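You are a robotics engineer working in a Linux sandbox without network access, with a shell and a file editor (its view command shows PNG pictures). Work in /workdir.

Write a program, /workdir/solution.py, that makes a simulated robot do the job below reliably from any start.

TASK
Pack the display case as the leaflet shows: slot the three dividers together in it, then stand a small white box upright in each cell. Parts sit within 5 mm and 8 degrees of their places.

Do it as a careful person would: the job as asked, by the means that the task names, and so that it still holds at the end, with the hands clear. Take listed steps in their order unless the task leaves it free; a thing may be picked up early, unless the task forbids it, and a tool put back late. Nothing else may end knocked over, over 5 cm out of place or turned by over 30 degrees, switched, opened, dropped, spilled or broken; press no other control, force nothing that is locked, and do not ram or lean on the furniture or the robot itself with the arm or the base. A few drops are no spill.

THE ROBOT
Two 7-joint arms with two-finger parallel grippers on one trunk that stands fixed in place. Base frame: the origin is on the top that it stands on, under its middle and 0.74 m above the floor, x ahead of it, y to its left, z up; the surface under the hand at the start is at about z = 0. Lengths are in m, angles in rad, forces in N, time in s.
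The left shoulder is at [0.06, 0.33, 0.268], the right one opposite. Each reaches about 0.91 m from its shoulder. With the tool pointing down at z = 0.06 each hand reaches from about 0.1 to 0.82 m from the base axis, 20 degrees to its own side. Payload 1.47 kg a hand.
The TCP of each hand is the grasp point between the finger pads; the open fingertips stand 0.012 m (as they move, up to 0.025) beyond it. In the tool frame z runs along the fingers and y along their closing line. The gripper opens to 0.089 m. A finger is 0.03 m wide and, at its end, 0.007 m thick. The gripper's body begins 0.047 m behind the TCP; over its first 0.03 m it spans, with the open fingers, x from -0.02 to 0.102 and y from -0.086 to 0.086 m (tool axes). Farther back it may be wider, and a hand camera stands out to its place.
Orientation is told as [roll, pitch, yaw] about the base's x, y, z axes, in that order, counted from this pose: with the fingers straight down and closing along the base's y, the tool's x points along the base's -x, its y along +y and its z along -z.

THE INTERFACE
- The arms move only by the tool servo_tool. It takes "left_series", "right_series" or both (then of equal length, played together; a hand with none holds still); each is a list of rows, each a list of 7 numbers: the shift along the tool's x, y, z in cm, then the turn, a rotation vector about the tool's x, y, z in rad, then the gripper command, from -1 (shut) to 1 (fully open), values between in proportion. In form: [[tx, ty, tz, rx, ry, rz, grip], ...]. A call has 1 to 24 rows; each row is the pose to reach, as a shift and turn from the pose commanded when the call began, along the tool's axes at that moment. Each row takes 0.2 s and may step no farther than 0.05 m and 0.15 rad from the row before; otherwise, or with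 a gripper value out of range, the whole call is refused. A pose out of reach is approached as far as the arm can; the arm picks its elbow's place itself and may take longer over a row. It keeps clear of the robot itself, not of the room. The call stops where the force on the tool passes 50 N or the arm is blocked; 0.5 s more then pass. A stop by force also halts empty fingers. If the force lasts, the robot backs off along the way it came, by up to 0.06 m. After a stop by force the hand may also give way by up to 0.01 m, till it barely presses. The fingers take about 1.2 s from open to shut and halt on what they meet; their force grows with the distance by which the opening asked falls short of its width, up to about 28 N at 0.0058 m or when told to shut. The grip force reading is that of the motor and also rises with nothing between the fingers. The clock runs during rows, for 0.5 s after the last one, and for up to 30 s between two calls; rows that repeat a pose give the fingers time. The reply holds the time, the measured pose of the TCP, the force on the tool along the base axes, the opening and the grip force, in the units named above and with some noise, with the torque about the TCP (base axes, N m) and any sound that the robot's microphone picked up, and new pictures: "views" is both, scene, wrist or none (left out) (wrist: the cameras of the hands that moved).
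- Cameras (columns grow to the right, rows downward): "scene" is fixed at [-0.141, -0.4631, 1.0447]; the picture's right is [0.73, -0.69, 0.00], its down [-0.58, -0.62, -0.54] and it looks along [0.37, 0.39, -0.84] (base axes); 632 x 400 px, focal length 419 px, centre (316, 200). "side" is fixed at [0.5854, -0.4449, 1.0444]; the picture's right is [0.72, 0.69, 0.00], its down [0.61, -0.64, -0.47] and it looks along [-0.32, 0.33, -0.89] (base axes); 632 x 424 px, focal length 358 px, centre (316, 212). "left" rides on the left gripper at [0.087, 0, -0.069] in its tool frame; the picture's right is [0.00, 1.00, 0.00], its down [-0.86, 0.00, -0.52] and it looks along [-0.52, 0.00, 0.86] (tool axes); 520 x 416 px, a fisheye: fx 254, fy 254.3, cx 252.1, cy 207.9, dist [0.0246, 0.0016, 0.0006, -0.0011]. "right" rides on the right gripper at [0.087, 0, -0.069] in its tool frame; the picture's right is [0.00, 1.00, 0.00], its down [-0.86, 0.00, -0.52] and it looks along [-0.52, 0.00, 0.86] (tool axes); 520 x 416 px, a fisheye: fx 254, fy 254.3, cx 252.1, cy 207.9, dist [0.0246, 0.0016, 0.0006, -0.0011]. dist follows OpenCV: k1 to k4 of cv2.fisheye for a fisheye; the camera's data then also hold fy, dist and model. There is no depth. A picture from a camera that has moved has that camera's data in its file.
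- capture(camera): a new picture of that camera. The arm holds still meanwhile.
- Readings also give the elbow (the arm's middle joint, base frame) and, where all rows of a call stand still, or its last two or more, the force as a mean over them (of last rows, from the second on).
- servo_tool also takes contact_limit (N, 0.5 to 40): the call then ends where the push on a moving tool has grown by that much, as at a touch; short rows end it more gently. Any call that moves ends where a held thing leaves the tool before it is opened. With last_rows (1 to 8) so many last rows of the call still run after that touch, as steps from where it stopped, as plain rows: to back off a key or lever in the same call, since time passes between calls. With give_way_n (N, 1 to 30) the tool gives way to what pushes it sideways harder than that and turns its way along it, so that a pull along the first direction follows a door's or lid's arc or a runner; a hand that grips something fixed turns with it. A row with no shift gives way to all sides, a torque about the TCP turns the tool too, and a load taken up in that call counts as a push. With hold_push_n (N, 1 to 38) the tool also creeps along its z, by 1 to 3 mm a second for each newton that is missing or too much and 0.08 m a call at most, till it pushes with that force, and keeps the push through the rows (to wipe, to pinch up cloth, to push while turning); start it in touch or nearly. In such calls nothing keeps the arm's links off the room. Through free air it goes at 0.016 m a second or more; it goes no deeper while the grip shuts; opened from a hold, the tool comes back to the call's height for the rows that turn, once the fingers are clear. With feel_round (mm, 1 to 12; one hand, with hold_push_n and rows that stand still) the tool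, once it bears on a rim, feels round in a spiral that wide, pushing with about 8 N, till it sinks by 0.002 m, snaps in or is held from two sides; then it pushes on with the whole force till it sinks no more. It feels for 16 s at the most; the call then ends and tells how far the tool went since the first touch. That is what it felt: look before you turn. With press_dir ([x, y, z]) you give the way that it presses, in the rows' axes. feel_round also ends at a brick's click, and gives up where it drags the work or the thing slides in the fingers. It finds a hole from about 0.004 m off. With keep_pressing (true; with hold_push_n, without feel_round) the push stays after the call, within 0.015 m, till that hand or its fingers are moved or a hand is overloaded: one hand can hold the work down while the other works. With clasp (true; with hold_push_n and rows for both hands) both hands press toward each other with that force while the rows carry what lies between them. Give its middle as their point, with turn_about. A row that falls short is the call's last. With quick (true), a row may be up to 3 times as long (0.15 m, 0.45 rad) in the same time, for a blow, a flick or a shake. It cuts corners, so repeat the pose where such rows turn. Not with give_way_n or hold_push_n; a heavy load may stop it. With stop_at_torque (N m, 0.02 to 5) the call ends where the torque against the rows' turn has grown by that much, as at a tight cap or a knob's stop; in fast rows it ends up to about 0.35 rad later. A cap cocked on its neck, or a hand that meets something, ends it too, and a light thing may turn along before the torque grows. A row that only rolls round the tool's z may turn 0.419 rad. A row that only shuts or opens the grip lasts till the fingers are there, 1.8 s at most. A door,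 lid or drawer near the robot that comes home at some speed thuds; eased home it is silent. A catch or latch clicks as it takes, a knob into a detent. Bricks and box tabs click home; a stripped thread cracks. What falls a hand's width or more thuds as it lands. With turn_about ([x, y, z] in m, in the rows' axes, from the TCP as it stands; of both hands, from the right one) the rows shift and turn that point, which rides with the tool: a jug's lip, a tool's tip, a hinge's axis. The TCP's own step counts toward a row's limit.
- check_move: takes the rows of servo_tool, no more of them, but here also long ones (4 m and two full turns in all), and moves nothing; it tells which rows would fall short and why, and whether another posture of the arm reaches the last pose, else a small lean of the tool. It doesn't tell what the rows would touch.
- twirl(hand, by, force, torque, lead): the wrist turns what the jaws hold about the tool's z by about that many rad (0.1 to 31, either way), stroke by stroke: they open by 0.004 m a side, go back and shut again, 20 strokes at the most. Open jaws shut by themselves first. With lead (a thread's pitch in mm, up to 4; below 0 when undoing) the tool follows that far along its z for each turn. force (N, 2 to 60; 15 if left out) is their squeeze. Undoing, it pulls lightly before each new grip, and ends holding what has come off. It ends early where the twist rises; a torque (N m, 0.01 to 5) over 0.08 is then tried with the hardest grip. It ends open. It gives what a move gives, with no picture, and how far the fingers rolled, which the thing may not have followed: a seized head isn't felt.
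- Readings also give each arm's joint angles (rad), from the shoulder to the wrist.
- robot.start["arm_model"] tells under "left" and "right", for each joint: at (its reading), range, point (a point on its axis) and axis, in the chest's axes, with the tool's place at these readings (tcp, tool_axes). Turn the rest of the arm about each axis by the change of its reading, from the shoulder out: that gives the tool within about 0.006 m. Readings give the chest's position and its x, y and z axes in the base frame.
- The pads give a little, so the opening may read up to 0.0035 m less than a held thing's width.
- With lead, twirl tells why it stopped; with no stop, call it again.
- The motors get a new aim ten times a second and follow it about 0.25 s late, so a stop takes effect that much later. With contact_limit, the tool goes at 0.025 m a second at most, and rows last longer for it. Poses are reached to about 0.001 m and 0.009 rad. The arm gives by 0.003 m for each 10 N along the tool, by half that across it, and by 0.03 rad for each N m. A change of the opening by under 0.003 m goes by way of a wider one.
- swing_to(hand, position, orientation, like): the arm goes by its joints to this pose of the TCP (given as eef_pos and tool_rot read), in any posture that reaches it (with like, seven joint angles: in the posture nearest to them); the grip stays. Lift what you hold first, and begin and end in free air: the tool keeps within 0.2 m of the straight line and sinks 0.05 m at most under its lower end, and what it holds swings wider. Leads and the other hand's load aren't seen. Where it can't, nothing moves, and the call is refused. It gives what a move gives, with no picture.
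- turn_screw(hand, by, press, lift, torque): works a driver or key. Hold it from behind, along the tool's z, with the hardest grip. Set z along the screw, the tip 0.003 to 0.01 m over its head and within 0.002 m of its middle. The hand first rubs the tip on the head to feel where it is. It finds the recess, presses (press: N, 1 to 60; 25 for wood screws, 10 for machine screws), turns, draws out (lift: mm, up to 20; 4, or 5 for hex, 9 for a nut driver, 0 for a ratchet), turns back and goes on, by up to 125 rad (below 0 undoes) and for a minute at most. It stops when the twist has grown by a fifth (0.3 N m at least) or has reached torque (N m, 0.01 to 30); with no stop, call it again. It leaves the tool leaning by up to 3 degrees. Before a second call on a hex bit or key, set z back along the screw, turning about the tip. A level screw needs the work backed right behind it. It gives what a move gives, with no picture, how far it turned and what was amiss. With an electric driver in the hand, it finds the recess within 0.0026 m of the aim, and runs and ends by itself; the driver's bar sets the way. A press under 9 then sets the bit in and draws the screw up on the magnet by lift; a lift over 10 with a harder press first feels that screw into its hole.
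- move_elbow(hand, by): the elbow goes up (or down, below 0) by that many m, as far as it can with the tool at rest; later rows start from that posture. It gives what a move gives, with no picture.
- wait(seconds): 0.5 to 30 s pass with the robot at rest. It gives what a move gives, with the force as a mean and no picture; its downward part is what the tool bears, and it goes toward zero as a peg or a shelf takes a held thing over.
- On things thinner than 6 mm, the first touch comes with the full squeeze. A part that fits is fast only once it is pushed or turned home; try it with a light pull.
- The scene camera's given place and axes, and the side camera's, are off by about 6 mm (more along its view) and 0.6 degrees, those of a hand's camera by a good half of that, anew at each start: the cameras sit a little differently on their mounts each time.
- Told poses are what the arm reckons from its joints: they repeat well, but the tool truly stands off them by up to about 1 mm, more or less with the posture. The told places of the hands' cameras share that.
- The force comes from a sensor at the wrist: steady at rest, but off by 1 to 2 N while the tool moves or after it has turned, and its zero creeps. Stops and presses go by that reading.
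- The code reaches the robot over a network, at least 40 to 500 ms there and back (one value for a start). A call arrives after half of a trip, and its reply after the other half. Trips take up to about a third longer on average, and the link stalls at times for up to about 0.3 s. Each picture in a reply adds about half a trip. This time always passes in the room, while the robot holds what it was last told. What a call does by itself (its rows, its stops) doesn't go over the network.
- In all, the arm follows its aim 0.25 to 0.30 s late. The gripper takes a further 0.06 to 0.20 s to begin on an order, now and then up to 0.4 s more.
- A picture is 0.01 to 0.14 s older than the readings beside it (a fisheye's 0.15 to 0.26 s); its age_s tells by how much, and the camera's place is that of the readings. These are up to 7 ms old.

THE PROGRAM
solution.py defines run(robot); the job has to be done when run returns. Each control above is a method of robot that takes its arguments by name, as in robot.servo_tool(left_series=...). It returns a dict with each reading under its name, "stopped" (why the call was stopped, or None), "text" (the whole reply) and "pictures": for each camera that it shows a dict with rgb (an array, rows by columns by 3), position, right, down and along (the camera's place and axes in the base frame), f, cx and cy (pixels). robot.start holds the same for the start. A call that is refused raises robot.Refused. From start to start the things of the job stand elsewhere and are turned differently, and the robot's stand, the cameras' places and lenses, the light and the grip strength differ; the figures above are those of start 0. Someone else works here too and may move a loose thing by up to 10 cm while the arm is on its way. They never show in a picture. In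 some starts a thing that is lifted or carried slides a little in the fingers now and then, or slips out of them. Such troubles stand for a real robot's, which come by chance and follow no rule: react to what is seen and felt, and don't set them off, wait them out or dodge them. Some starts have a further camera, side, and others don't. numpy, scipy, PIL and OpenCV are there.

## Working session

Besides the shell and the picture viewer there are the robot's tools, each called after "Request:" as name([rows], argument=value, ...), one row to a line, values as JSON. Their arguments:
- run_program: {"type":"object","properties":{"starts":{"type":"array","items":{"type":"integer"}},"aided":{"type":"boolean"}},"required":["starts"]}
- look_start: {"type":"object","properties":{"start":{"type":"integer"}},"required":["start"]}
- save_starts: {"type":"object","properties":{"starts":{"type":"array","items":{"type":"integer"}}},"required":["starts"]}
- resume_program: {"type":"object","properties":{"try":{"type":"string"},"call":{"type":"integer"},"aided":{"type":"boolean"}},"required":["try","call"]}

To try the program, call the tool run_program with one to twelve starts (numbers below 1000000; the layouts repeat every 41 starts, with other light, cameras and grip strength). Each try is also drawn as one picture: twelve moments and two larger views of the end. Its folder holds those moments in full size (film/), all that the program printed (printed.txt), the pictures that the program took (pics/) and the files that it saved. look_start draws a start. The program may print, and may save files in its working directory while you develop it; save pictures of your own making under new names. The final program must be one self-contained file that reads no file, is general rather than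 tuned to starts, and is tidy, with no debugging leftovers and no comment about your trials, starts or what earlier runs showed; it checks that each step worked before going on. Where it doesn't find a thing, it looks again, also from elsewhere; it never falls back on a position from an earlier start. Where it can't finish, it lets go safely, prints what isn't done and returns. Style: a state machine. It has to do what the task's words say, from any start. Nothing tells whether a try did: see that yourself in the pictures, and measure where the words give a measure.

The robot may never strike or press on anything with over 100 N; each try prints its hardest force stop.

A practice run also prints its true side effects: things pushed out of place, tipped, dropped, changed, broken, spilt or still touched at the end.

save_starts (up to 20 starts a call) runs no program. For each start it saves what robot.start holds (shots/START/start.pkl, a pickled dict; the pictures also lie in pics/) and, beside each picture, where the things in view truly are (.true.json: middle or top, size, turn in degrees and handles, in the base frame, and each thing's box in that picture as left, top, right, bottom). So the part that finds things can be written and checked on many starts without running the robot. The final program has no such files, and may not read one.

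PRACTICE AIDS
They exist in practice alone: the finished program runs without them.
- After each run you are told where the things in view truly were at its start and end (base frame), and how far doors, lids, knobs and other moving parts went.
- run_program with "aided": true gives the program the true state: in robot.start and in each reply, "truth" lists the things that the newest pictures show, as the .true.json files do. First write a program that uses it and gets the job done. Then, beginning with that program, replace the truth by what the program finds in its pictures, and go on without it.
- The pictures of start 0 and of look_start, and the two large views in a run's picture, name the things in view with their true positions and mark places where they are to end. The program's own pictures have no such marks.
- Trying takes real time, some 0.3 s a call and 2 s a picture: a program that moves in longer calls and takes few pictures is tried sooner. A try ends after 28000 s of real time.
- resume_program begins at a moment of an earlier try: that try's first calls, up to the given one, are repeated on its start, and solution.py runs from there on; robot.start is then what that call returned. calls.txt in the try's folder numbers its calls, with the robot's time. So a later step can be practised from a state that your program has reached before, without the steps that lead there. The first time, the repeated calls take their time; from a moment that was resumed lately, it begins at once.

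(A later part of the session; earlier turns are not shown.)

Request:
run_program(starts=[18,0,29,6,22,8,33,2], aided=true)

```text
start 18: the program ran to its end; ended at 362 s after 176 calls; force stops 0; side effects: cocktail box is still touched; picture: runs/010_start18/film.png
truly, at the start (base frame, m): short divider middle [0.155, 0.122, 0.052], turned -127.0 degrees; long divider middle [0.205, 0.085, 0.052], turned -127.0 degrees; long divider middle [0.254, 0.048, 0.052], turned -127.0 degrees; small white box middle [0.07, -0.553, 0.058], turned -54.0 degrees; small white box middle [0.305, -0.639, 0.058], turned -97.0 degrees; small white box middle [0.31, -0.482, 0.058], turned -39.0 degrees; small white box middle [0.445, -0.626, 0.058], turned -6.0 degrees; small white box middle [0.454, -0.495, 0.058], turned -59.0 degrees; small white box middle [0.431, -0.722, 0.058], turned -172.0 degrees; leaflet middle [0.613, -0.119, 0.133], turned -96.0 degrees; divider stand middle [0.205, 0.085, 0.015], turned -127.0 degrees; display case middle [0.285, -0.25, 0.04], turned -90.0 degrees
truly, at the end (base frame, m): short divider middle [0.285, -0.25, 0.047], turned -180.0 degrees; long divider middle [0.314, -0.25, 0.047], turned -90.0 degrees; long divider middle [0.256, -0.25, 0.047], turned -90.0 degrees; small white box middle [0.07, -0.553, 0.058], turned -54.0 degrees; small white box middle [0.343, -0.19, 0.061], turned 90.0 degrees; small white box middle [0.342, -0.312, 0.061], turned -90.0 degrees; small white box middle [0.285, -0.191, 0.148], turned 90.0 degrees; small white box middle [0.454, -0.495, 0.058], turned -59.0 degrees; small white box middle [0.431, -0.722, 0.058], turned -172.0 degrees; display case middle [0.286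, -0.25, 0.04], turned -90.0 degrees; divider stand middle [0.204, 0.086, 0.015], turned -127.0 degrees; leaflet middle [0.613, -0.119, 0.133], turned -96.0 degrees

start 0: the program ran to its end; ended at 375 s after 222 calls; force stops 0; side effects: none; picture: runs/010_start0/film.png
truly, at the start (base frame, m): short divider middle [0.191, 0.439, 0.052], turned -96.0 degrees; long divider middle [0.252, 0.433, 0.052], turned -96.0 degrees; long divider middle [0.314, 0.427, 0.052], turned -96.0 degrees; small white box middle [0.408, 0.034, 0.058], turned 77.0 degrees; small white box middle [0.057, -0.206, 0.058], turned 139.0 degrees; small white box middle [0.195, -0.149, 0.058], turned -129.0 degrees; small white box middle [0.331, -0.174, 0.058], turned -156.0 degrees; small white box middle [0.4, 0.186, 0.058], turned -96.0 degrees; small white box middle [0.564, -0.308, 0.058], turned -113.0 degrees; leaflet middle [0.581, 0.136, 0.133], turned -90.0 degrees; marker pen middle [0.57, -0.47, 0.009], turned -25.0 degrees; divider stand middle [0.252, 0.433, 0.015], turned -96.0 degrees; masking tape middle [0.57, 0.67, 0.013], turned -90.0 degrees; display case middle [0.235, 0.1, 0.04], turned -90.0 degrees
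truly, at the end (base frame, m): short divider middle [0.235, 0.099, 0.047], turned -180.0 degrees; long divider middle [0.264, 0.1, 0.047], turned 90.0 degrees; long divider middle [0.206, 0.1, 0.047], turned -90.0 degrees; small white box middle [0.293, 0.161, 0.061], turned 90.0 degrees; small white box middle [0.057, -0.206, 0.058], turned 139.0 degrees; small white box middle [0.292, 0.039, 0.061], turned -90.0 degrees; small white box middle [0.234, 0.161, 0.061], turned -91.0 degrees; small white box middle [0.235, 0.038, 0.061], turned -89.0 degrees; small white box middle [0.178, 0.16, 0.061], turned -90.0 degrees; display case middle [0.236, 0.1, 0.04], turned -90.0 degrees

start 29: the program ran to its end; ended at 343 s after 152 calls; force stops 0; side effects: cocktail box is still touched; picture: runs/010_start29/film.png
truly, at the start (base frame, m): short divider middle [0.205, 0.033, 0.052], turned -73.0 degrees; long divider middle [0.264, 0.052, 0.052], turned -73.0 degrees; long divider middle [0.324, 0.07, 0.052], turned -73.0 degrees; small white box middle [0.09, -0.459, 0.058], turned -175.0 degrees; small white box middle [0.106, -0.568, 0.058], turned 93.0 degrees; small white box middle [0.34, -0.496, 0.058], turned 36.0 degrees; small white box middle [0.213, -0.603, 0.058], turned -117.0 degrees; small white box middle [0.507, -0.561, 0.058], turned 27.0 degrees; small white box middle [0.317, -0.737, 0.058], turned -162.0 degrees; leaflet middle [0.57, -0.159, 0.133], turned -101.0 degrees; divider stand middle [0.264, 0.052, 0.015], turned -73.0 degrees; display case middle [0.285, -0.25, 0.04], turned -90.0 degrees
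truly, at the end (base frame, m): short divider middle [0.285, -0.249, 0.047], turned 0.0 degrees; long divider middle [0.313, -0.249, 0.047], turned -90.0 degrees; long divider middle [0.257, -0.249, 0.047], turned -90.0 degrees; small white box middle [0.09, -0.459, 0.058], turned -175.0 degrees; small white box middle [0.341, -0.188, 0.061], turned -90.0 degrees; small white box middle [0.342, -0.312, 0.137], turned -91.0 degrees; small white box middle [0.213, -0.603, 0.058], turned -117.0 degrees; small white box middle [0.507, -0.561, 0.058], turned 27.0 degrees; small white box middle [0.317, -0.737, 0.058], turned -162.0 degrees; display case middle [0.285, -0.25, 0.04], turned -90.0 degrees; leaflet middle [0.57, -0.159, 0.133], turned -101.0 degrees; divider stand middle [0.264, 0.052, 0.015], turned -73.0 degrees

start 6: the program ran to its end; ended at 94 s after 53 calls; force stops 0; side effects: none; picture: runs/010_start6/film.png
truly, at the start (base frame, m): short divider middle [0.19, 0.313, 0.052], turned -85.0 degrees; long divider middle [0.252, 0.318, 0.052], turned -85.0 degrees; long divider middle [0.314, 0.323, 0.052], turned -85.0 degrees; small white box middle [0.095, -0.203, 0.058], turned 167.0 degrees; small white box middle [0.227, -0.455, 0.058], turned 94.0 degrees; small white box middle [0.213, -0.275, 0.058], turned -93.0 degrees; small white box middle [0.393, -0.444, 0.058], turned 97.0 degrees; small white box middle [0.448, -0.156, 0.058], turned 34.0 degrees; small white box middle [0.379, -0.295, 0.058], turned -78.0 degrees; display case middle [0.285, -0.05, 0.04], turned -90.0 degrees; leaflet middle [0.619, -0.03, 0.133], turned -90.0 degrees; divider stand middle [0.252, 0.318, 0.015], turned -85.0 degrees
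truly, at the end (base frame, m): short divider middle [0.19, 0.313, 0.052], turned -85.0 degrees; long divider middle [0.252, 0.318, 0.052], turned -85.0 degrees; long divider middle [0.314, 0.323, 0.052], turned -85.0 degrees; small white box middle [0.095, -0.203, 0.058], turned 167.0 degrees; small white box middle [0.227, -0.455, 0.058], turned 94.0 degrees; small white box middle [0.213, -0.275, 0.058], turned -93.0 degrees; small white box middle [0.393, -0.444, 0.058], turned 97.0 degrees; small white box middle [0.448, -0.156, 0.058], turned 34.0 degrees; small white box middle [0.379, -0.295, 0.058], turned -78.0 degrees; divider stand middle [0.252, 0.318, 0.015], turned -85.0 degrees; display case middle [0.285, -0.05, 0.04], turned -90.0 degrees

start 22: the program ran to its end; ended at 375 s after 182 calls; force stops 0; side effects: none; picture: runs/010_start22/film.png
truly, at the start (base frame, m): short divider middle [0.229, 0.377, 0.052], turned -63.0 degrees; long divider middle [0.285, 0.406, 0.052], turned -63.0 degrees; long divider middle [0.34, 0.434, 0.052], turned -63.0 degrees; small white box middle [0.354, -0.014, 0.058], turned 86.0 degrees; small white box middle [0.206, -0.301, 0.058], turned -50.0 degrees; small white box middle [0.275, -0.154, 0.058], turned 40.0 degrees; small white box middle [0.471, -0.335, 0.058], turned -146.0 degrees; small white box middle [0.449, -0.188, 0.058], turned -74.0 degrees; small white box middle [0.043, -0.158, 0.058], turned -170.0 degrees; leaflet middle [0.532, 0.116, 0.133], turned -89.0 degrees; display case middle [0.185, 0.1, 0.04], turned -90.0 degrees; divider stand middle [0.285, 0.406, 0.015], turned -63.0 degrees
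truly, at the end (base frame, m): short divider middle [0.185, 0.1, 0.047], turned 0.0 degrees; long divider middle [0.156, 0.1, 0.047], turned -90.0 degrees; long divider middle [0.214, 0.1, 0.047], turned -90.0 degrees; small white box middle [0.242, 0.162, 0.061], turned 90.0 degrees; small white box middle [0.206, -0.301, 0.058], turned -50.0 degrees; small white box middle [0.243, 0.039, 0.061], turned -90.0 degrees; small white box middle [0.185, 0.161, 0.061], turned -90.0 degrees; small white box middle [0.449, -0.188, 0.058], turned -74.0 degrees; small white box middle [0.043, -0.158, 0.058], turned -170.0 degrees; display case middle [0.186, 0.1, 0.04], turned -90.0 degrees

start 8: the program ran to its end; ended at 395 s after 202 calls; force stops 0; side effects: cocktail box is still touched; picture: runs/010_start8/film.png
truly, at the start (base frame, m): short divider middle [0.273, 0.572, 0.052], turned -88.0 degrees; long divider middle [0.335, 0.574, 0.052], turned -88.0 degrees; long divider middle [0.397, 0.576, 0.052], turned -88.0 degrees; small white box middle [0.444, 0.197, 0.058], turned 100.0 degrees; small white box middle [0.16, -0.197, 0.058], turned 41.0 degrees; small white box middle [0.333, 0.011, 0.058], turned -95.0 degrees; small white box middle [0.162, -0.018, 0.058], turned -121.0 degrees; small white box middle [0.437, 0.068, 0.058], turned 178.0 degrees; small white box middle [0.624, -0.121, 0.058], turned 8.0 degrees; display case middle [0.285, 0.25, 0.04], turned -90.0 degrees; leaflet middle [0.623, 0.237, 0.133], turned -88.0 degrees; divider stand middle [0.335, 0.574, 0.015], turned -88.0 degrees
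truly, at the end (base frame, m): short divider middle [0.285, 0.249, 0.047], turned -180.0 degrees; long divider middle [0.313, 0.249, 0.047], turned -90.0 degrees; long divider middle [0.256, 0.249, 0.047], turned 90.0 degrees; small white box middle [0.343, 0.311, 0.061], turned -90.0 degrees; small white box middle [0.286, 0.311, 0.061], turned -90.0 degrees; small white box middle [0.343, 0.188, 0.061], turned -89.0 degrees; small white box middle [0.286, 0.189, 0.061], turned -90.0 degrees; small white box middle [0.437, 0.068, 0.058], turned 178.0 degrees; small white box middle [0.25, 0.292, 0.195], turned 86.0 degrees; display case middle [0.286, 0.249, 0.04], turned -90.0 degrees; divider stand middle [0.335, 0.574, 0.015], turned -88.0 degrees; leaflet middle [0.623, 0.237, 0.133], turned -88.0 degrees

start 33: the program ran to its end; ended at 440 s after 239 calls; force stops 0; side effects: none; picture: runs/010_start33/film.png
truly, at the start (base frame, m): short divider middle [0.157, 0.484, 0.052], turned -66.0 degrees; long divider middle [0.214, 0.508, 0.052], turned -66.0 degrees; long divider middle [0.271, 0.533, 0.052], turned -66.0 degrees; small white box middle [0.184, -0.147, 0.058], turned 79.0 degrees; small white box middle [0.21, -0.305, 0.058], turned -167.0 degrees; small white box middle [0.223, -0.039, 0.058], turned 1.0 degrees; small white box middle [0.361, -0.241, 0.058], turned -93.0 degrees; small white box middle [0.368, -0.106, 0.058], turned 97.0 degrees; small white box middle [0.557, -0.229, 0.058], turned 37.0 degrees; leaflet middle [0.53, 0.122, 0.133], turned -88.0 degrees; display case middle [0.285, 0.15, 0.04], turned -90.0 degrees; divider stand middle [0.214, 0.508, 0.015], turned -66.0 degrees
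truly, at the end (base frame, m): short divider middle [0.286, 0.15, 0.047], turned -180.0 degrees; long divider middle [0.257, 0.15, 0.047], turned 90.0 degrees; long divider middle [0.314, 0.15, 0.047], turned -90.0 degrees; small white box middle [0.342, 0.211, 0.061], turned -90.0 degrees; small white box middle [0.227, 0.089, 0.061], turned -90.0 degrees; small white box middle [0.342, 0.09, 0.061], turned -90.0 degrees; small white box middle [0.284, 0.211, 0.061], turned 90.0 degrees; small white box middle [0.285, 0.088, 0.061], turned 90.0 degrees; small white box middle [0.229, 0.211, 0.061], turned 90.0 degrees; display case middle [0.286, 0.15, 0.04], turned -90.0 degrees; leaflet middle [0.53, 0.122, 0.133], turned -88.0 degrees

start 2: the program ran to its end; ended at 89 s after 52 calls; force stops 0; side effects: none; picture: runs/010_start2/film.png
truly, at the start (base frame, m): short divider middle [0.327, 0.539, 0.052], turned -114.0 degrees; long divider middle [0.383, 0.513, 0.052], turned -114.0 degrees; long divider middle [0.44, 0.488, 0.052], turned -114.0 degrees; small white box middle [0.087, 0.115, 0.058], turned -51.0 degrees; small white box middle [0.226, -0.155, 0.058], turned 176.0 degrees; small white box middle [0.398, 0.031, 0.058], turned 172.0 degrees; small white box middle [0.329, -0.273, 0.058], turned 89.0 degrees; small white box middle [0.563, -0.069, 0.058], turned 172.0 degrees; small white box middle [0.455, -0.221, 0.058], turned 83.0 degrees; leaflet middle [0.621, 0.199, 0.133], turned -91.0 degrees; divider stand middle [0.383, 0.513, 0.015], turned -114.0 degrees; display case middle [0.285, 0.25, 0.04], turned -90.0 degrees
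truly, at the end (base frame, m): short divider middle [0.327, 0.54, 0.052], turned -114.0 degrees; long divider middle [0.383, 0.513, 0.052], turned -114.0 degrees; long divider middle [0.44, 0.488, 0.052], turned -114.0 degrees; small white box middle [0.087, 0.115, 0.058], turned -51.0 degrees; small white box middle [0.226, -0.155, 0.058], turned 176.0 degrees; small white box middle [0.398, 0.031, 0.058], turned 172.0 degrees; small white box middle [0.329, -0.273, 0.058], turned 89.0 degrees; small white box middle [0.563, -0.069, 0.058], turned 172.0 degrees; small white box middle [0.455, -0.221, 0.058], turned 83.0 degrees; divider stand middle [0.383, 0.513, 0.015], turned -114.0 degrees; display case middle [0.285, 0.25, 0.04], turned -90.0 degrees; masking tape middle [0.62, 0.82, 0.013], turned -90.0 degrees; leaflet middle [0.621, 0.199, 0.133], turned -91.0 degrees
```

```bash
cd /workdir; for d in runs/010*; do echo $d; grep -v '^[0-9]\|swing True' $d/out.txt | sed 's/\(left mm [^]]*]\).*/\1/' | sed 's/  */ /g' | tr '\n' ';'; echo; done
```

```text
runs/010_start0
 swing odd [ 0.773 0.01 0.476 2.072 -0.005 1.065 1.672] [ 0.773 0.009 0.475 2.075 -0.003 1.063 1.667] [ 1.2467 0.0037 -0.0002 2.0821 -0. 1.0558 1.6619]; left mm [-0.3 0.6 -0.1]; left mm [-0.2 -0.1 -0.1]; left mm [-0.1 0.7 -0.2]; swing odd [ 0.22 -0.059 0.473 2.021 0.031 1.178 -1.115] [ 0.473 -0.059 0.227 2.026 0.016 1.176 -1.103] [ 0.7053 -0.0595 0.0001 2.0276 -0.0001 1.1733 -1.0924]; left mm [0.6 0. 0.5]; left mm [ 0. -0. 0.7]; left mm [-0.4 -0.3 14.6]; left mm [ 0.1 -0.6 14.5]; left mm [ 0. -0.1 20.2]; travel failed None [ 0.386 -1.407 0.037 2.566 0.049 1.984 0.258]; travel failed None [ 0.895 0.038 0.663 1.904 -0.026 1.204 -2.286]; SLIP box lift [ 2.5 4.4 -11.2] 0 [ 0.057 -0.206 0.058];LOST;
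runs/010_start18
 travel failed None [ 1.499 0.529 -0.234 1.342 -0.049 1.272 1.499]; travel failed None [ 0.447 -1.361 0.07 2.595 -0.01 1.885 1.339]; left mm [ 0.8 0.4 -0.3]; left mm [ 0.4 -0.1 0.7]; left mm [-0.2 -0.4 0.4]; SLIP box carry [1.3 1.2 1.2] 0 [ 0.343 -0.188 0.196]; left mm [ 0.7 -0.4 -0.9]; left mm [ 0.2 -0.3 0.7]; swing odd [-1.037 0.042 0.386 1.915 -0.014 1.19 -0.545] [-1.037 0.037 0.386 1.92 -0.014 1.187 -0.541] [-0.6554 0.036 0. 1.9195 0. 1.1859 -0.5507]; SLIP box over [-2. 1.7 1.2] 0 [ 0.285 -0.191 0.181]; left mm [ 0.1 -0.3 88.9];STUCK;
runs/010_start2
 SLIP short divider lift [ 0.3 -0.8 30.3] 0 [0.327 0.54 0.052];LOST;
runs/010_start22
 swing odd [ 0.794 -0.052 0.552 2.135 0.03 1.054 1.642] [ 1.073 -0.049 0.276 2.138 0.014 1.052 1.653] [ 1.3522 -0.0484 0. 2.1418 0. 1.0481 1.6645]; left mm [ 0.1 0. -0.5]; SLIP long divider carry [ 1.2 -0.6 2.9] 2 [0.215 0.099 0.181]; left mm [ 0. -0.8 0. ]; left mm [-0.3 -0.3 0. ]; SLIP box carry [-1.2 -0.3 5. ] 0 [0.243 0.161 0.192]; left mm [-0.4 0.8 0.7]; left mm [ 0.6 0.1 -0.4]; left mm [ 0.1 -0.6 14.6]; travel failed None [ 0.38 -1.412 0.035 2.571 0.045 1.977 0.253]; travel failed None [-0.037 -0.246 1.52 1.946 0.262 1.223 -1.581]; SLIP box lift [ -2.9 4.8 -27.6] 0 [ 0.043 -0.158 0.058];LOST;
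runs/010_start29
 travel failed None [ 1.501 0.534 -0.237 1.332 -0.045 1.278 1.496]; travel failed None [ 0.426 -1.367 0.073 2.599 -0.005 1.887 1.314]; left mm [0. 0.2 0. ]; left mm [ 0.1 0.2 -0.1]; left mm [0. 0.7 0.2]; left mm [-0.2 0.7 -0.2]; left mm [ 0.2 -0.4 76.8];STUCK;
runs/010_start33
 SLIP short divider carry [ 0.8 -0.2 6. ] 1 [0.285 0.15 0.179]; left mm [-0.2 0. 0.2]; left mm [-0.2 0.2 0.7]; left mm [-0.2 -0.2 -0.5]; SLIP box carry [0.8 0.3 7.8] 0 [0.342 0.211 0.19 ]; left mm [-0.4 -0.4 -0.4]; left mm [-0.4 0. -0.3]; SLIP box carry [-0.9 -2.2 0.6] 0 [0.284 0.21 0.197]; left mm [ 0.3 -0.2 15. ]; swing odd [ 0.593 -0.845 -1.255 1.262 -0.897 2.007 0.562] [ 0.593 -0.845 -1.255 1.262 -0.897 2.007 0.562] [-1.5709 0.1357 0. 1.3285 0. 1.6771 0.0001]; left mm [ 0.1 -0.6 14.7]; SLIP box carry [ 0.7 -0.7 5.1] 0 [0.227 0.211 0.193]; SLIP box over [-0.6 0.8 6.3] 0 [0.229 0.21 0.176]; left mm [ 0.1 0.6 16.9]; SLIP box carry [1.2 0.6 3. ] 0 [0.228 0.09 0.193]; left mm [0. 0.4 8.2];DONE;
runs/010_start6
 travel failed stopped in row 9 (left hand): the arm was blocked (arm near the other arm); the commanded pose is now the measured one [-0.648 -0.833 1.508 1.752 0.831 1.499 -0.913];LOST;
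runs/010_start8
 travel failed None [ 0.984 0.316 0.393 1.684 -0.349 1.087 1.239]; travel failed None [ 0.96 0.316 0.407 1.691 -0.332 1.07 1.134]; travel failed None [ 0.96 0.316 0.405 1.691 -0.332 1.07 1.134]; travel failed None [ 0.302 -1.408 0.086 2.601 -0.002 1.885 0.911]; left mm [0.3 0.1 0.7]; SLIP long divider in [ 0.8 -0.8 -4.4] 0 [0.313 0.251 0.047]; left mm [-0.6 0.3 -4.5]; left mm [-0.6 0.4 -0.1]; SLIP box carry [-0.4 -0.9 4.8] 0 [0.342 0.309 0.192]; SLIP box in [ 0.3 -0.1 3.6] 0 [0.342 0.311 0.061]; left mm [ 0.4 -0.1 4.1]; left mm [ 0.7 -0.3 1. ]; left mm [ 0.7 0.2 14.6]; SLIP box carry [ 0.8 -0.6 5.6] 0 [0.286 0.189 0.192]; left mm [ 0.7 -0.4 8.7]; travel failed None [ 0.894 0.492 0.489 1.408 -0.209 1.098 -0.112]; left mm [ 21.6 -19.8 134.9];STUCK;
```

```bash
cd /workdir; ls; ls dev; wc -l dev/*.py; cat dev/p1_geometry.py dev/p2_arm.py
```

```text
dev
pics
runs
shots
solution.py
start0
v
aided.py
base0.py
base1.py
cam.py
exp1.py
kin0.py
layouts.py
meas.py
mont.py
p1_geometry.py
p2_arm.py
p3_plan.py
t2.py
t_plan.py
truth.py
  114 dev/aided.py
   25 dev/base0.py
   55 dev/base1.py
   25 dev/cam.py
   51 dev/exp1.py
   19 dev/kin0.py
   21 dev/layouts.py
   28 dev/meas.py
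    9 dev/mont.py
  135 dev/p1_geometry.py
  198 dev/p2_arm.py
  168 dev/p3_plan.py
    9 dev/t2.py
   35 dev/t_plan.py
    8 dev/truth.py
  900 total
"""Packs the display case: short divider, two long dividers, then six boxes, far row first.

Poses are 4 x 4 matrices in the base frame. A part's own frame lies at its middle, with x along
its length, y across its thickness and z up.
"""
import itertools
from dataclasses import dataclass

import cv2
import numpy as np
from scipy import ndimage
from scipy.optimize import linear_sum_assignment
from scipy.spatial.transform import Rotation

# ------------------------------------------------------------------------------ sizes (m)

CARD = 0.003
SIZES = {
    "case": (0.247, 0.174, 0.080),
    "short divider": (0.179, CARD, 0.088),
    "long divider": (0.239, CARD, 0.088),
    "box": (0.115, 0.050, 0.115),
    "leaflet": (0.420, 0.004, 0.297),
}
ROW_PITCH = 0.057           # from one row of cells to the next
COLUMN_PITCH = 0.122
STAND_PITCH = 0.062         # from one divider in the stand to the next
STAND_FLOOR = 0.008
LEAFLET_LEAN = 0.49         # rad from upright
BOARD_BEHIND_CASE = 0.455   # from the middle of the case to the bench's back board

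FULL_OPENING = 0.089
FINGER_WIDTH = 0.030
WRIST_LENGTH = 0.247        # from the TCP back to the level of the wrist's pitch joint
WRIST_OFFSET = 0.076        # from the tool's axis to that joint
CAMERA_PLACE = np.array([0.087, 0.0, -0.069])

# ------------------------------------------------------------------------------ geometry

UP = np.array([0.0, 0.0, 1.0])
FINGERS_DOWN = np.diag([1.0, -1.0, -1.0, 1.0])


def wrap(angle, period=2 * np.pi):
    return (angle + period / 2) % period - period / 2


def unit(vector):
    return vector / np.maximum(np.linalg.norm(vector, axis=-1, keepdims=True), 1e-12)


def frame(position=(0, 0, 0), rotvec=(0, 0, 0)):
    pose = np.eye(4)
    pose[:3, :3] = cv2.Rodrigues(np.asarray(rotvec, float))[0]
    pose[:3, 3] = position
    return pose


def upright(position, yaw):
    return frame(position, (0, 0, yaw))


def inverse(pose):
    result = np.eye(4)
    result[:3, :3] = pose[:3, :3].T
    result[:3, 3] = -pose[:3, :3].T @ pose[:3, 3]
    return result


def carry(pose, points):
    """Points given in the frame `pose`, told in that frame's parent."""
    return np.asarray(points, float) @ pose[:3, :3].T + pose[:3, 3]


def shifted(pose, shift):
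    return frame(shift) @ pose


def at_height(pose, z):
    return shifted(pose, UP * (z - pose[2, 3]))


def yaw_of(pose):
    return np.arctan2(pose[1, 0], pose[0, 0])


def tilt_of(pose):
    return np.arccos(np.clip(pose[2, 2], -1, 1))


def rotvec_of(pose):
    return Rotation.from_matrix(pose[:3, :3]).as_rotvec()


def apart(a, b):
    """Distance and angle between two poses."""
    step = inverse(a) @ b
    return np.linalg.norm(step[:3, 3]), np.linalg.norm(rotvec_of(step))


def between(a, b, share):
    step = inverse(a) @ b
    return a @ frame(step[:3, 3] * share, rotvec_of(step) * share)


def tool_pose(position, heading, lean=0.0):
    """Fingers down, the camera's side toward `heading`; a positive lean raises the camera."""
    return upright(position, heading) @ frame(rotvec=(0, -lean, 0)) @ FINGERS_DOWN


HALF_TURN = upright((0, 0, 0), np.pi)


@dataclass(eq=False)
class Thing:
    kind: str
    pose: np.ndarray
    packed: bool = False

    @property
    def half(self):
        return np.array(SIZES[self.kind]) / 2

    @property
    def middle(self):
        return self.pose[:3, 3]

    def distance(self, points):
        outside = np.abs(carry(inverse(self.pose), points)) - self.half
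        return np.linalg.norm(np.maximum(outside, 0), axis=-1) + np.minimum(outside.max(axis=-1), 0)

    def skin(self):
        """Points spread over the thing, in its own frame."""
        return np.array(list(itertools.product(np.linspace(-1, 1, 7), (-1, 1), (-1, 0, 1)))) * self.half


# ------------------------------------------------------------------------------ the arms


class Setback(Exception):
    """A step did not turn out as planned."""


def fingertip(opening):
    """How far the fingertips stand beyond the TCP; they swing on links 55 mm long."""
    return np.sqrt(0.055 ** 2 - (opening / 2 - 0.009) ** 2) - 0.030


def hand_balls(opening):
    """Balls (x, y, z, radius) in the tool frame that enclose the gripper, its camera and the wrist."""
    tip = fingertip(opening)
    balls = [(0.087, 0, -0.069, 0.022), (0.055, 0, -0.105, 0.02), (-0.05, 0, -0.11, 0.03),
             (0, 0, -0.09, 0.045), (0, 0, -0.135, 0.05), (0, 0, -0.19, 0.048), (0, 0, -0.25, 0.055)]
    for side in (-1, 1):
        pad = opening / 2 + 0.004
        balls += [(x, side * pad, tip - z, 0.004) for x in (-0.011, 0, 0.011) for z in (0.004, 0.018, 0.032)]
        balls += [(0, side * (pad + 0.011), tip - 0.052, 0.015), (0, side * (pad + 0.018), tip - 0.072, 0.02)]
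    return np.array(balls)


def placed_balls(pose, balls):
    return np.c_[carry(pose, balls[:, :3]), balls[:, 3]]


class Arm:
    """One arm: its readings, its kinematics and its moves in base-frame poses."""

    def __init__(self, robot, name, readings):
        self.robot, self.name, self.readings = robot, name, readings
        model = robot.start["arm_model"][name]
        chest = np.array(robot.start["chest position"])
        self.rest = np.array(model["at"])
        self.limits = np.array(model["range"])
        self.points = np.array(model["point"]) + chest
        self.axes = unit(np.array(model["axis"]))
        self.rest_tool = frame(model["tcp"] + chest)
        self.rest_tool[:3, :3] = np.transpose(model["tool_axes"])
        self.shoulder = self.points[0]
        self.side = np.sign(self.shoulder[1])
        self.aim = self.pose
        self.asked_opening = FULL_OPENING
        self.parking = tool_pose(self.shoulder + (0, 0.5 * self.side, 0.15), self.side * np.pi / 2)
        self.parked_balls = self.link_balls(self.elbow_up(self.parking))

    def reading(self, what):
        return np.array(self.readings[f"{self.name}_{what}"])

    @property
    def pose(self):
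        turn = Rotation.from_euler("xyz", self.reading("tool_rot")).as_rotvec()
        return frame(self.reading("eef_pos"), turn) @ HALF_TURN @ FINGERS_DOWN

    @property
    def joints(self):
        return self.reading("joint angles")

    @property
    def opening(self):
        return float(self.reading("width"))

    # kinematics

    def links(self, joints):
        """How each link is displaced from its place in the arm model."""
        pose, result = np.eye(4), []
        for point, axis, angle in zip(self.points, self.axes, joints - self.rest):
            turn = frame(rotvec=axis * angle)
            turn[:3, 3] = point - turn[:3, :3] @ point
            pose = pose @ turn
            result.append(pose)
        return np.array(result)

    def skeleton(self, joints):
        """The joints' points and axes, and the tool's pose."""
        links = self.links(joints)
        points = np.einsum("nij,nj->ni", links[:, :3, :3], self.points) + links[:, :3, 3]
        axes = np.einsum("nij,nj->ni", links[:, :3, :3], self.axes)
        return points, axes, links[-1] @ self.rest_tool

    def solve(self, pose, joints):
        """Joint angles near `joints` that put the tool at `pose`, or None."""
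        for _ in range(60):
            points, axes, tool = self.skeleton(joints)
            error = np.r_[pose[:3, 3] - tool[:3, 3], 0.3 * rotvec_of(pose @ inverse(tool))]
            if np.linalg.norm(error) < 1e-3:
                return joints
            jacobian = np.r_[np.cross(axes, tool[:3, 3] - points).T, 0.3 * axes.T]
            for _ in range(2):
                step = jacobian.T @ np.linalg.solve(jacobian @ jacobian.T + 1e-4 * np.eye(6), error)
                at_limit = np.where(step > 0, joints >= self.limits[:, 1], joints <= self.limits[:, 0])
                jacobian = jacobian * ~at_limit
            joints = np.clip(joints + step / max(1.0, np.abs(step).max() / 0.25), *self.limits.T)
        return None

    def azimuth(self, position):
        return np.arctan2(position[1] - self.shoulder[1], position[0] - self.shoulder[0])

    def span_and_roll(self, pose):
        """With the elbow up: the distance from shoulder to wrist, and the camera's turn from outward."""
        reach = pose[:3, 3] - WRIST_LENGTH * pose[:3, 2] - self.shoulder
        x, y, z = reach @ pose[:3, :3]
        return np.hypot(np.hypot(x, y) - WRIST_OFFSET, z), np.arctan2(y, x)

    def strain(self, pose):
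        """0 for an easy pose, growing toward the limits of the arm, infinite beyond them."""
        span, roll = self.span_and_roll(pose)
        shares = np.array([(span - 0.57) / 0.068, (0.19 - span) / 0.062, (abs(roll) - 2.0) / 0.8])
        return np.inf if shares.max() > 1 else np.sum(np.maximum(shares, 0) ** 2)

    def elbow_up(self, pose):
        """The joint angles for `pose` with the elbow high."""
        _, roll = self.span_and_roll(pose)
        azimuth = self.azimuth(pose[:3, 3] - WRIST_LENGTH * pose[:3, 2])
        return self.solve(pose, np.array([-self.side * azimuth, -0.2, 0, 2.1, 0, 1.24, self.side * roll]))

    def link_balls(self, joints):
        """Balls that enclose the column, the upper arm and the forearm; the first three never move."""
        points, axes, _ = self.skeleton(joints)
        shoulder, upper, elbow, wrist = points[1], points[2], points[3], points[5]
        along = unit(upper - shoulder)
        back = axes[4] * np.sign(axes[4] @ (elbow - wrist))
        balls = [(*shoulder[:2], z, 0.05) for z in (0.05, 0.11, 0.17)]
        balls += [(*(shoulder + along * s), 0.055) for s in (0, 0.13, 0.2)]
        balls += [(*(shoulder + along * s + axes[1] * 0.075), 0.055) for s in (0, 0.06, 0.12)]
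        balls += [(*elbow, 0.06), (*(elbow - axes[3] * 0.07), 0.055)]
        balls += [(*(wrist + back * 0.27 - axes[3] * 0.04), 0.055)]
        balls += [(*(wrist + back * s), 0.05) for s in (0, 0.13, 0.2)]
        balls += [(*(wrist + back * s - axes[5] * 0.05), 0.045) for s in (0, 0.07)]
        return np.array(balls)

    def balls(self):
        return np.r_[self.link_balls(self.joints), placed_balls(self.pose, hand_balls(self.opening))]

    # moves

    def rows(self, poses):
        grip = 2 * self.asked_opening / FULL_OPENING - 1
        steps = [inverse(self.aim) @ pose for pose in poses]
        return {f"{self.name}_series": [np.r_[100 * s[:3, 3], rotvec_of(s), grip].tolist() for s in steps]}

    def note(self, reply, aim):
        """Takes in a reply; tells whether the tool got to `aim`."""
        self.readings.update(reply)
        distance, angle = apart(aim, self.pose)
        arrived = not reply["stopped"] and distance < 0.005 and angle < 0.04
        self.aim = between(self.pose, aim, 0.7) if arrived else self.pose
        return arrived

    def move(self, *poses, step=0.04, rest=0, **options):
        """Goes through `poses` in straight lines; tells whether the tool got to the last one."""
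        path, previous = [], self.aim
        for pose in poses:
            distance, angle = apart(previous, pose)
            count = max(1, int(np.ceil(max(distance / step, angle / min(0.13, 5 * step)))))
            path += [between(previous, pose, (k + 1) / count) for k in range(count)]
            previous = pose
        path += [previous] * rest
        for first in range(0, len(path), 24):
            part = path[first:first + 24]
            if not self.note(self.robot.servo_tool(**self.rows(part), **options), part[-1]):
                return False
        return True

    def settle(self, pose):
        """Trims away what the tool still lacks of `pose`."""
        for _ in range(3):
            distance, angle = apart(self.pose, pose)
            if distance < 0.0005 and angle < 0.004:
                return
            self.aim = self.pose
            self.move(pose, step=0.01, rest=1)

    def can_follow(self, poses):
        poses = [poses[k] for k in np.unique(np.linspace(0, len(poses) - 1, 24).round().astype(int))]
        return "fall short" not in self.robot.check_move(**self.rows(poses))["text"]

    def swing(self, pose):
        """Goes to `pose` by the joints, ending with the elbow up."""
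        angles = Rotation.from_matrix((pose @ FINGERS_DOWN @ HALF_TURN)[:3, :3]).as_euler("xyz")
        joints = self.elbow_up(pose)
        if joints is None:
            return False
        try:
            reply = self.robot.swing_to(hand=self.name, position=pose[:3, 3].tolist(),
                                        orientation=angles.tolist(), like=joints.tolist())
        except self.robot.Refused:
            return False
        return self.note(reply, pose)

    def set_opening(self, opening):
        self.asked_opening = float(np.clip(opening, 0, FULL_OPENING))
        self.move(self.aim)
```

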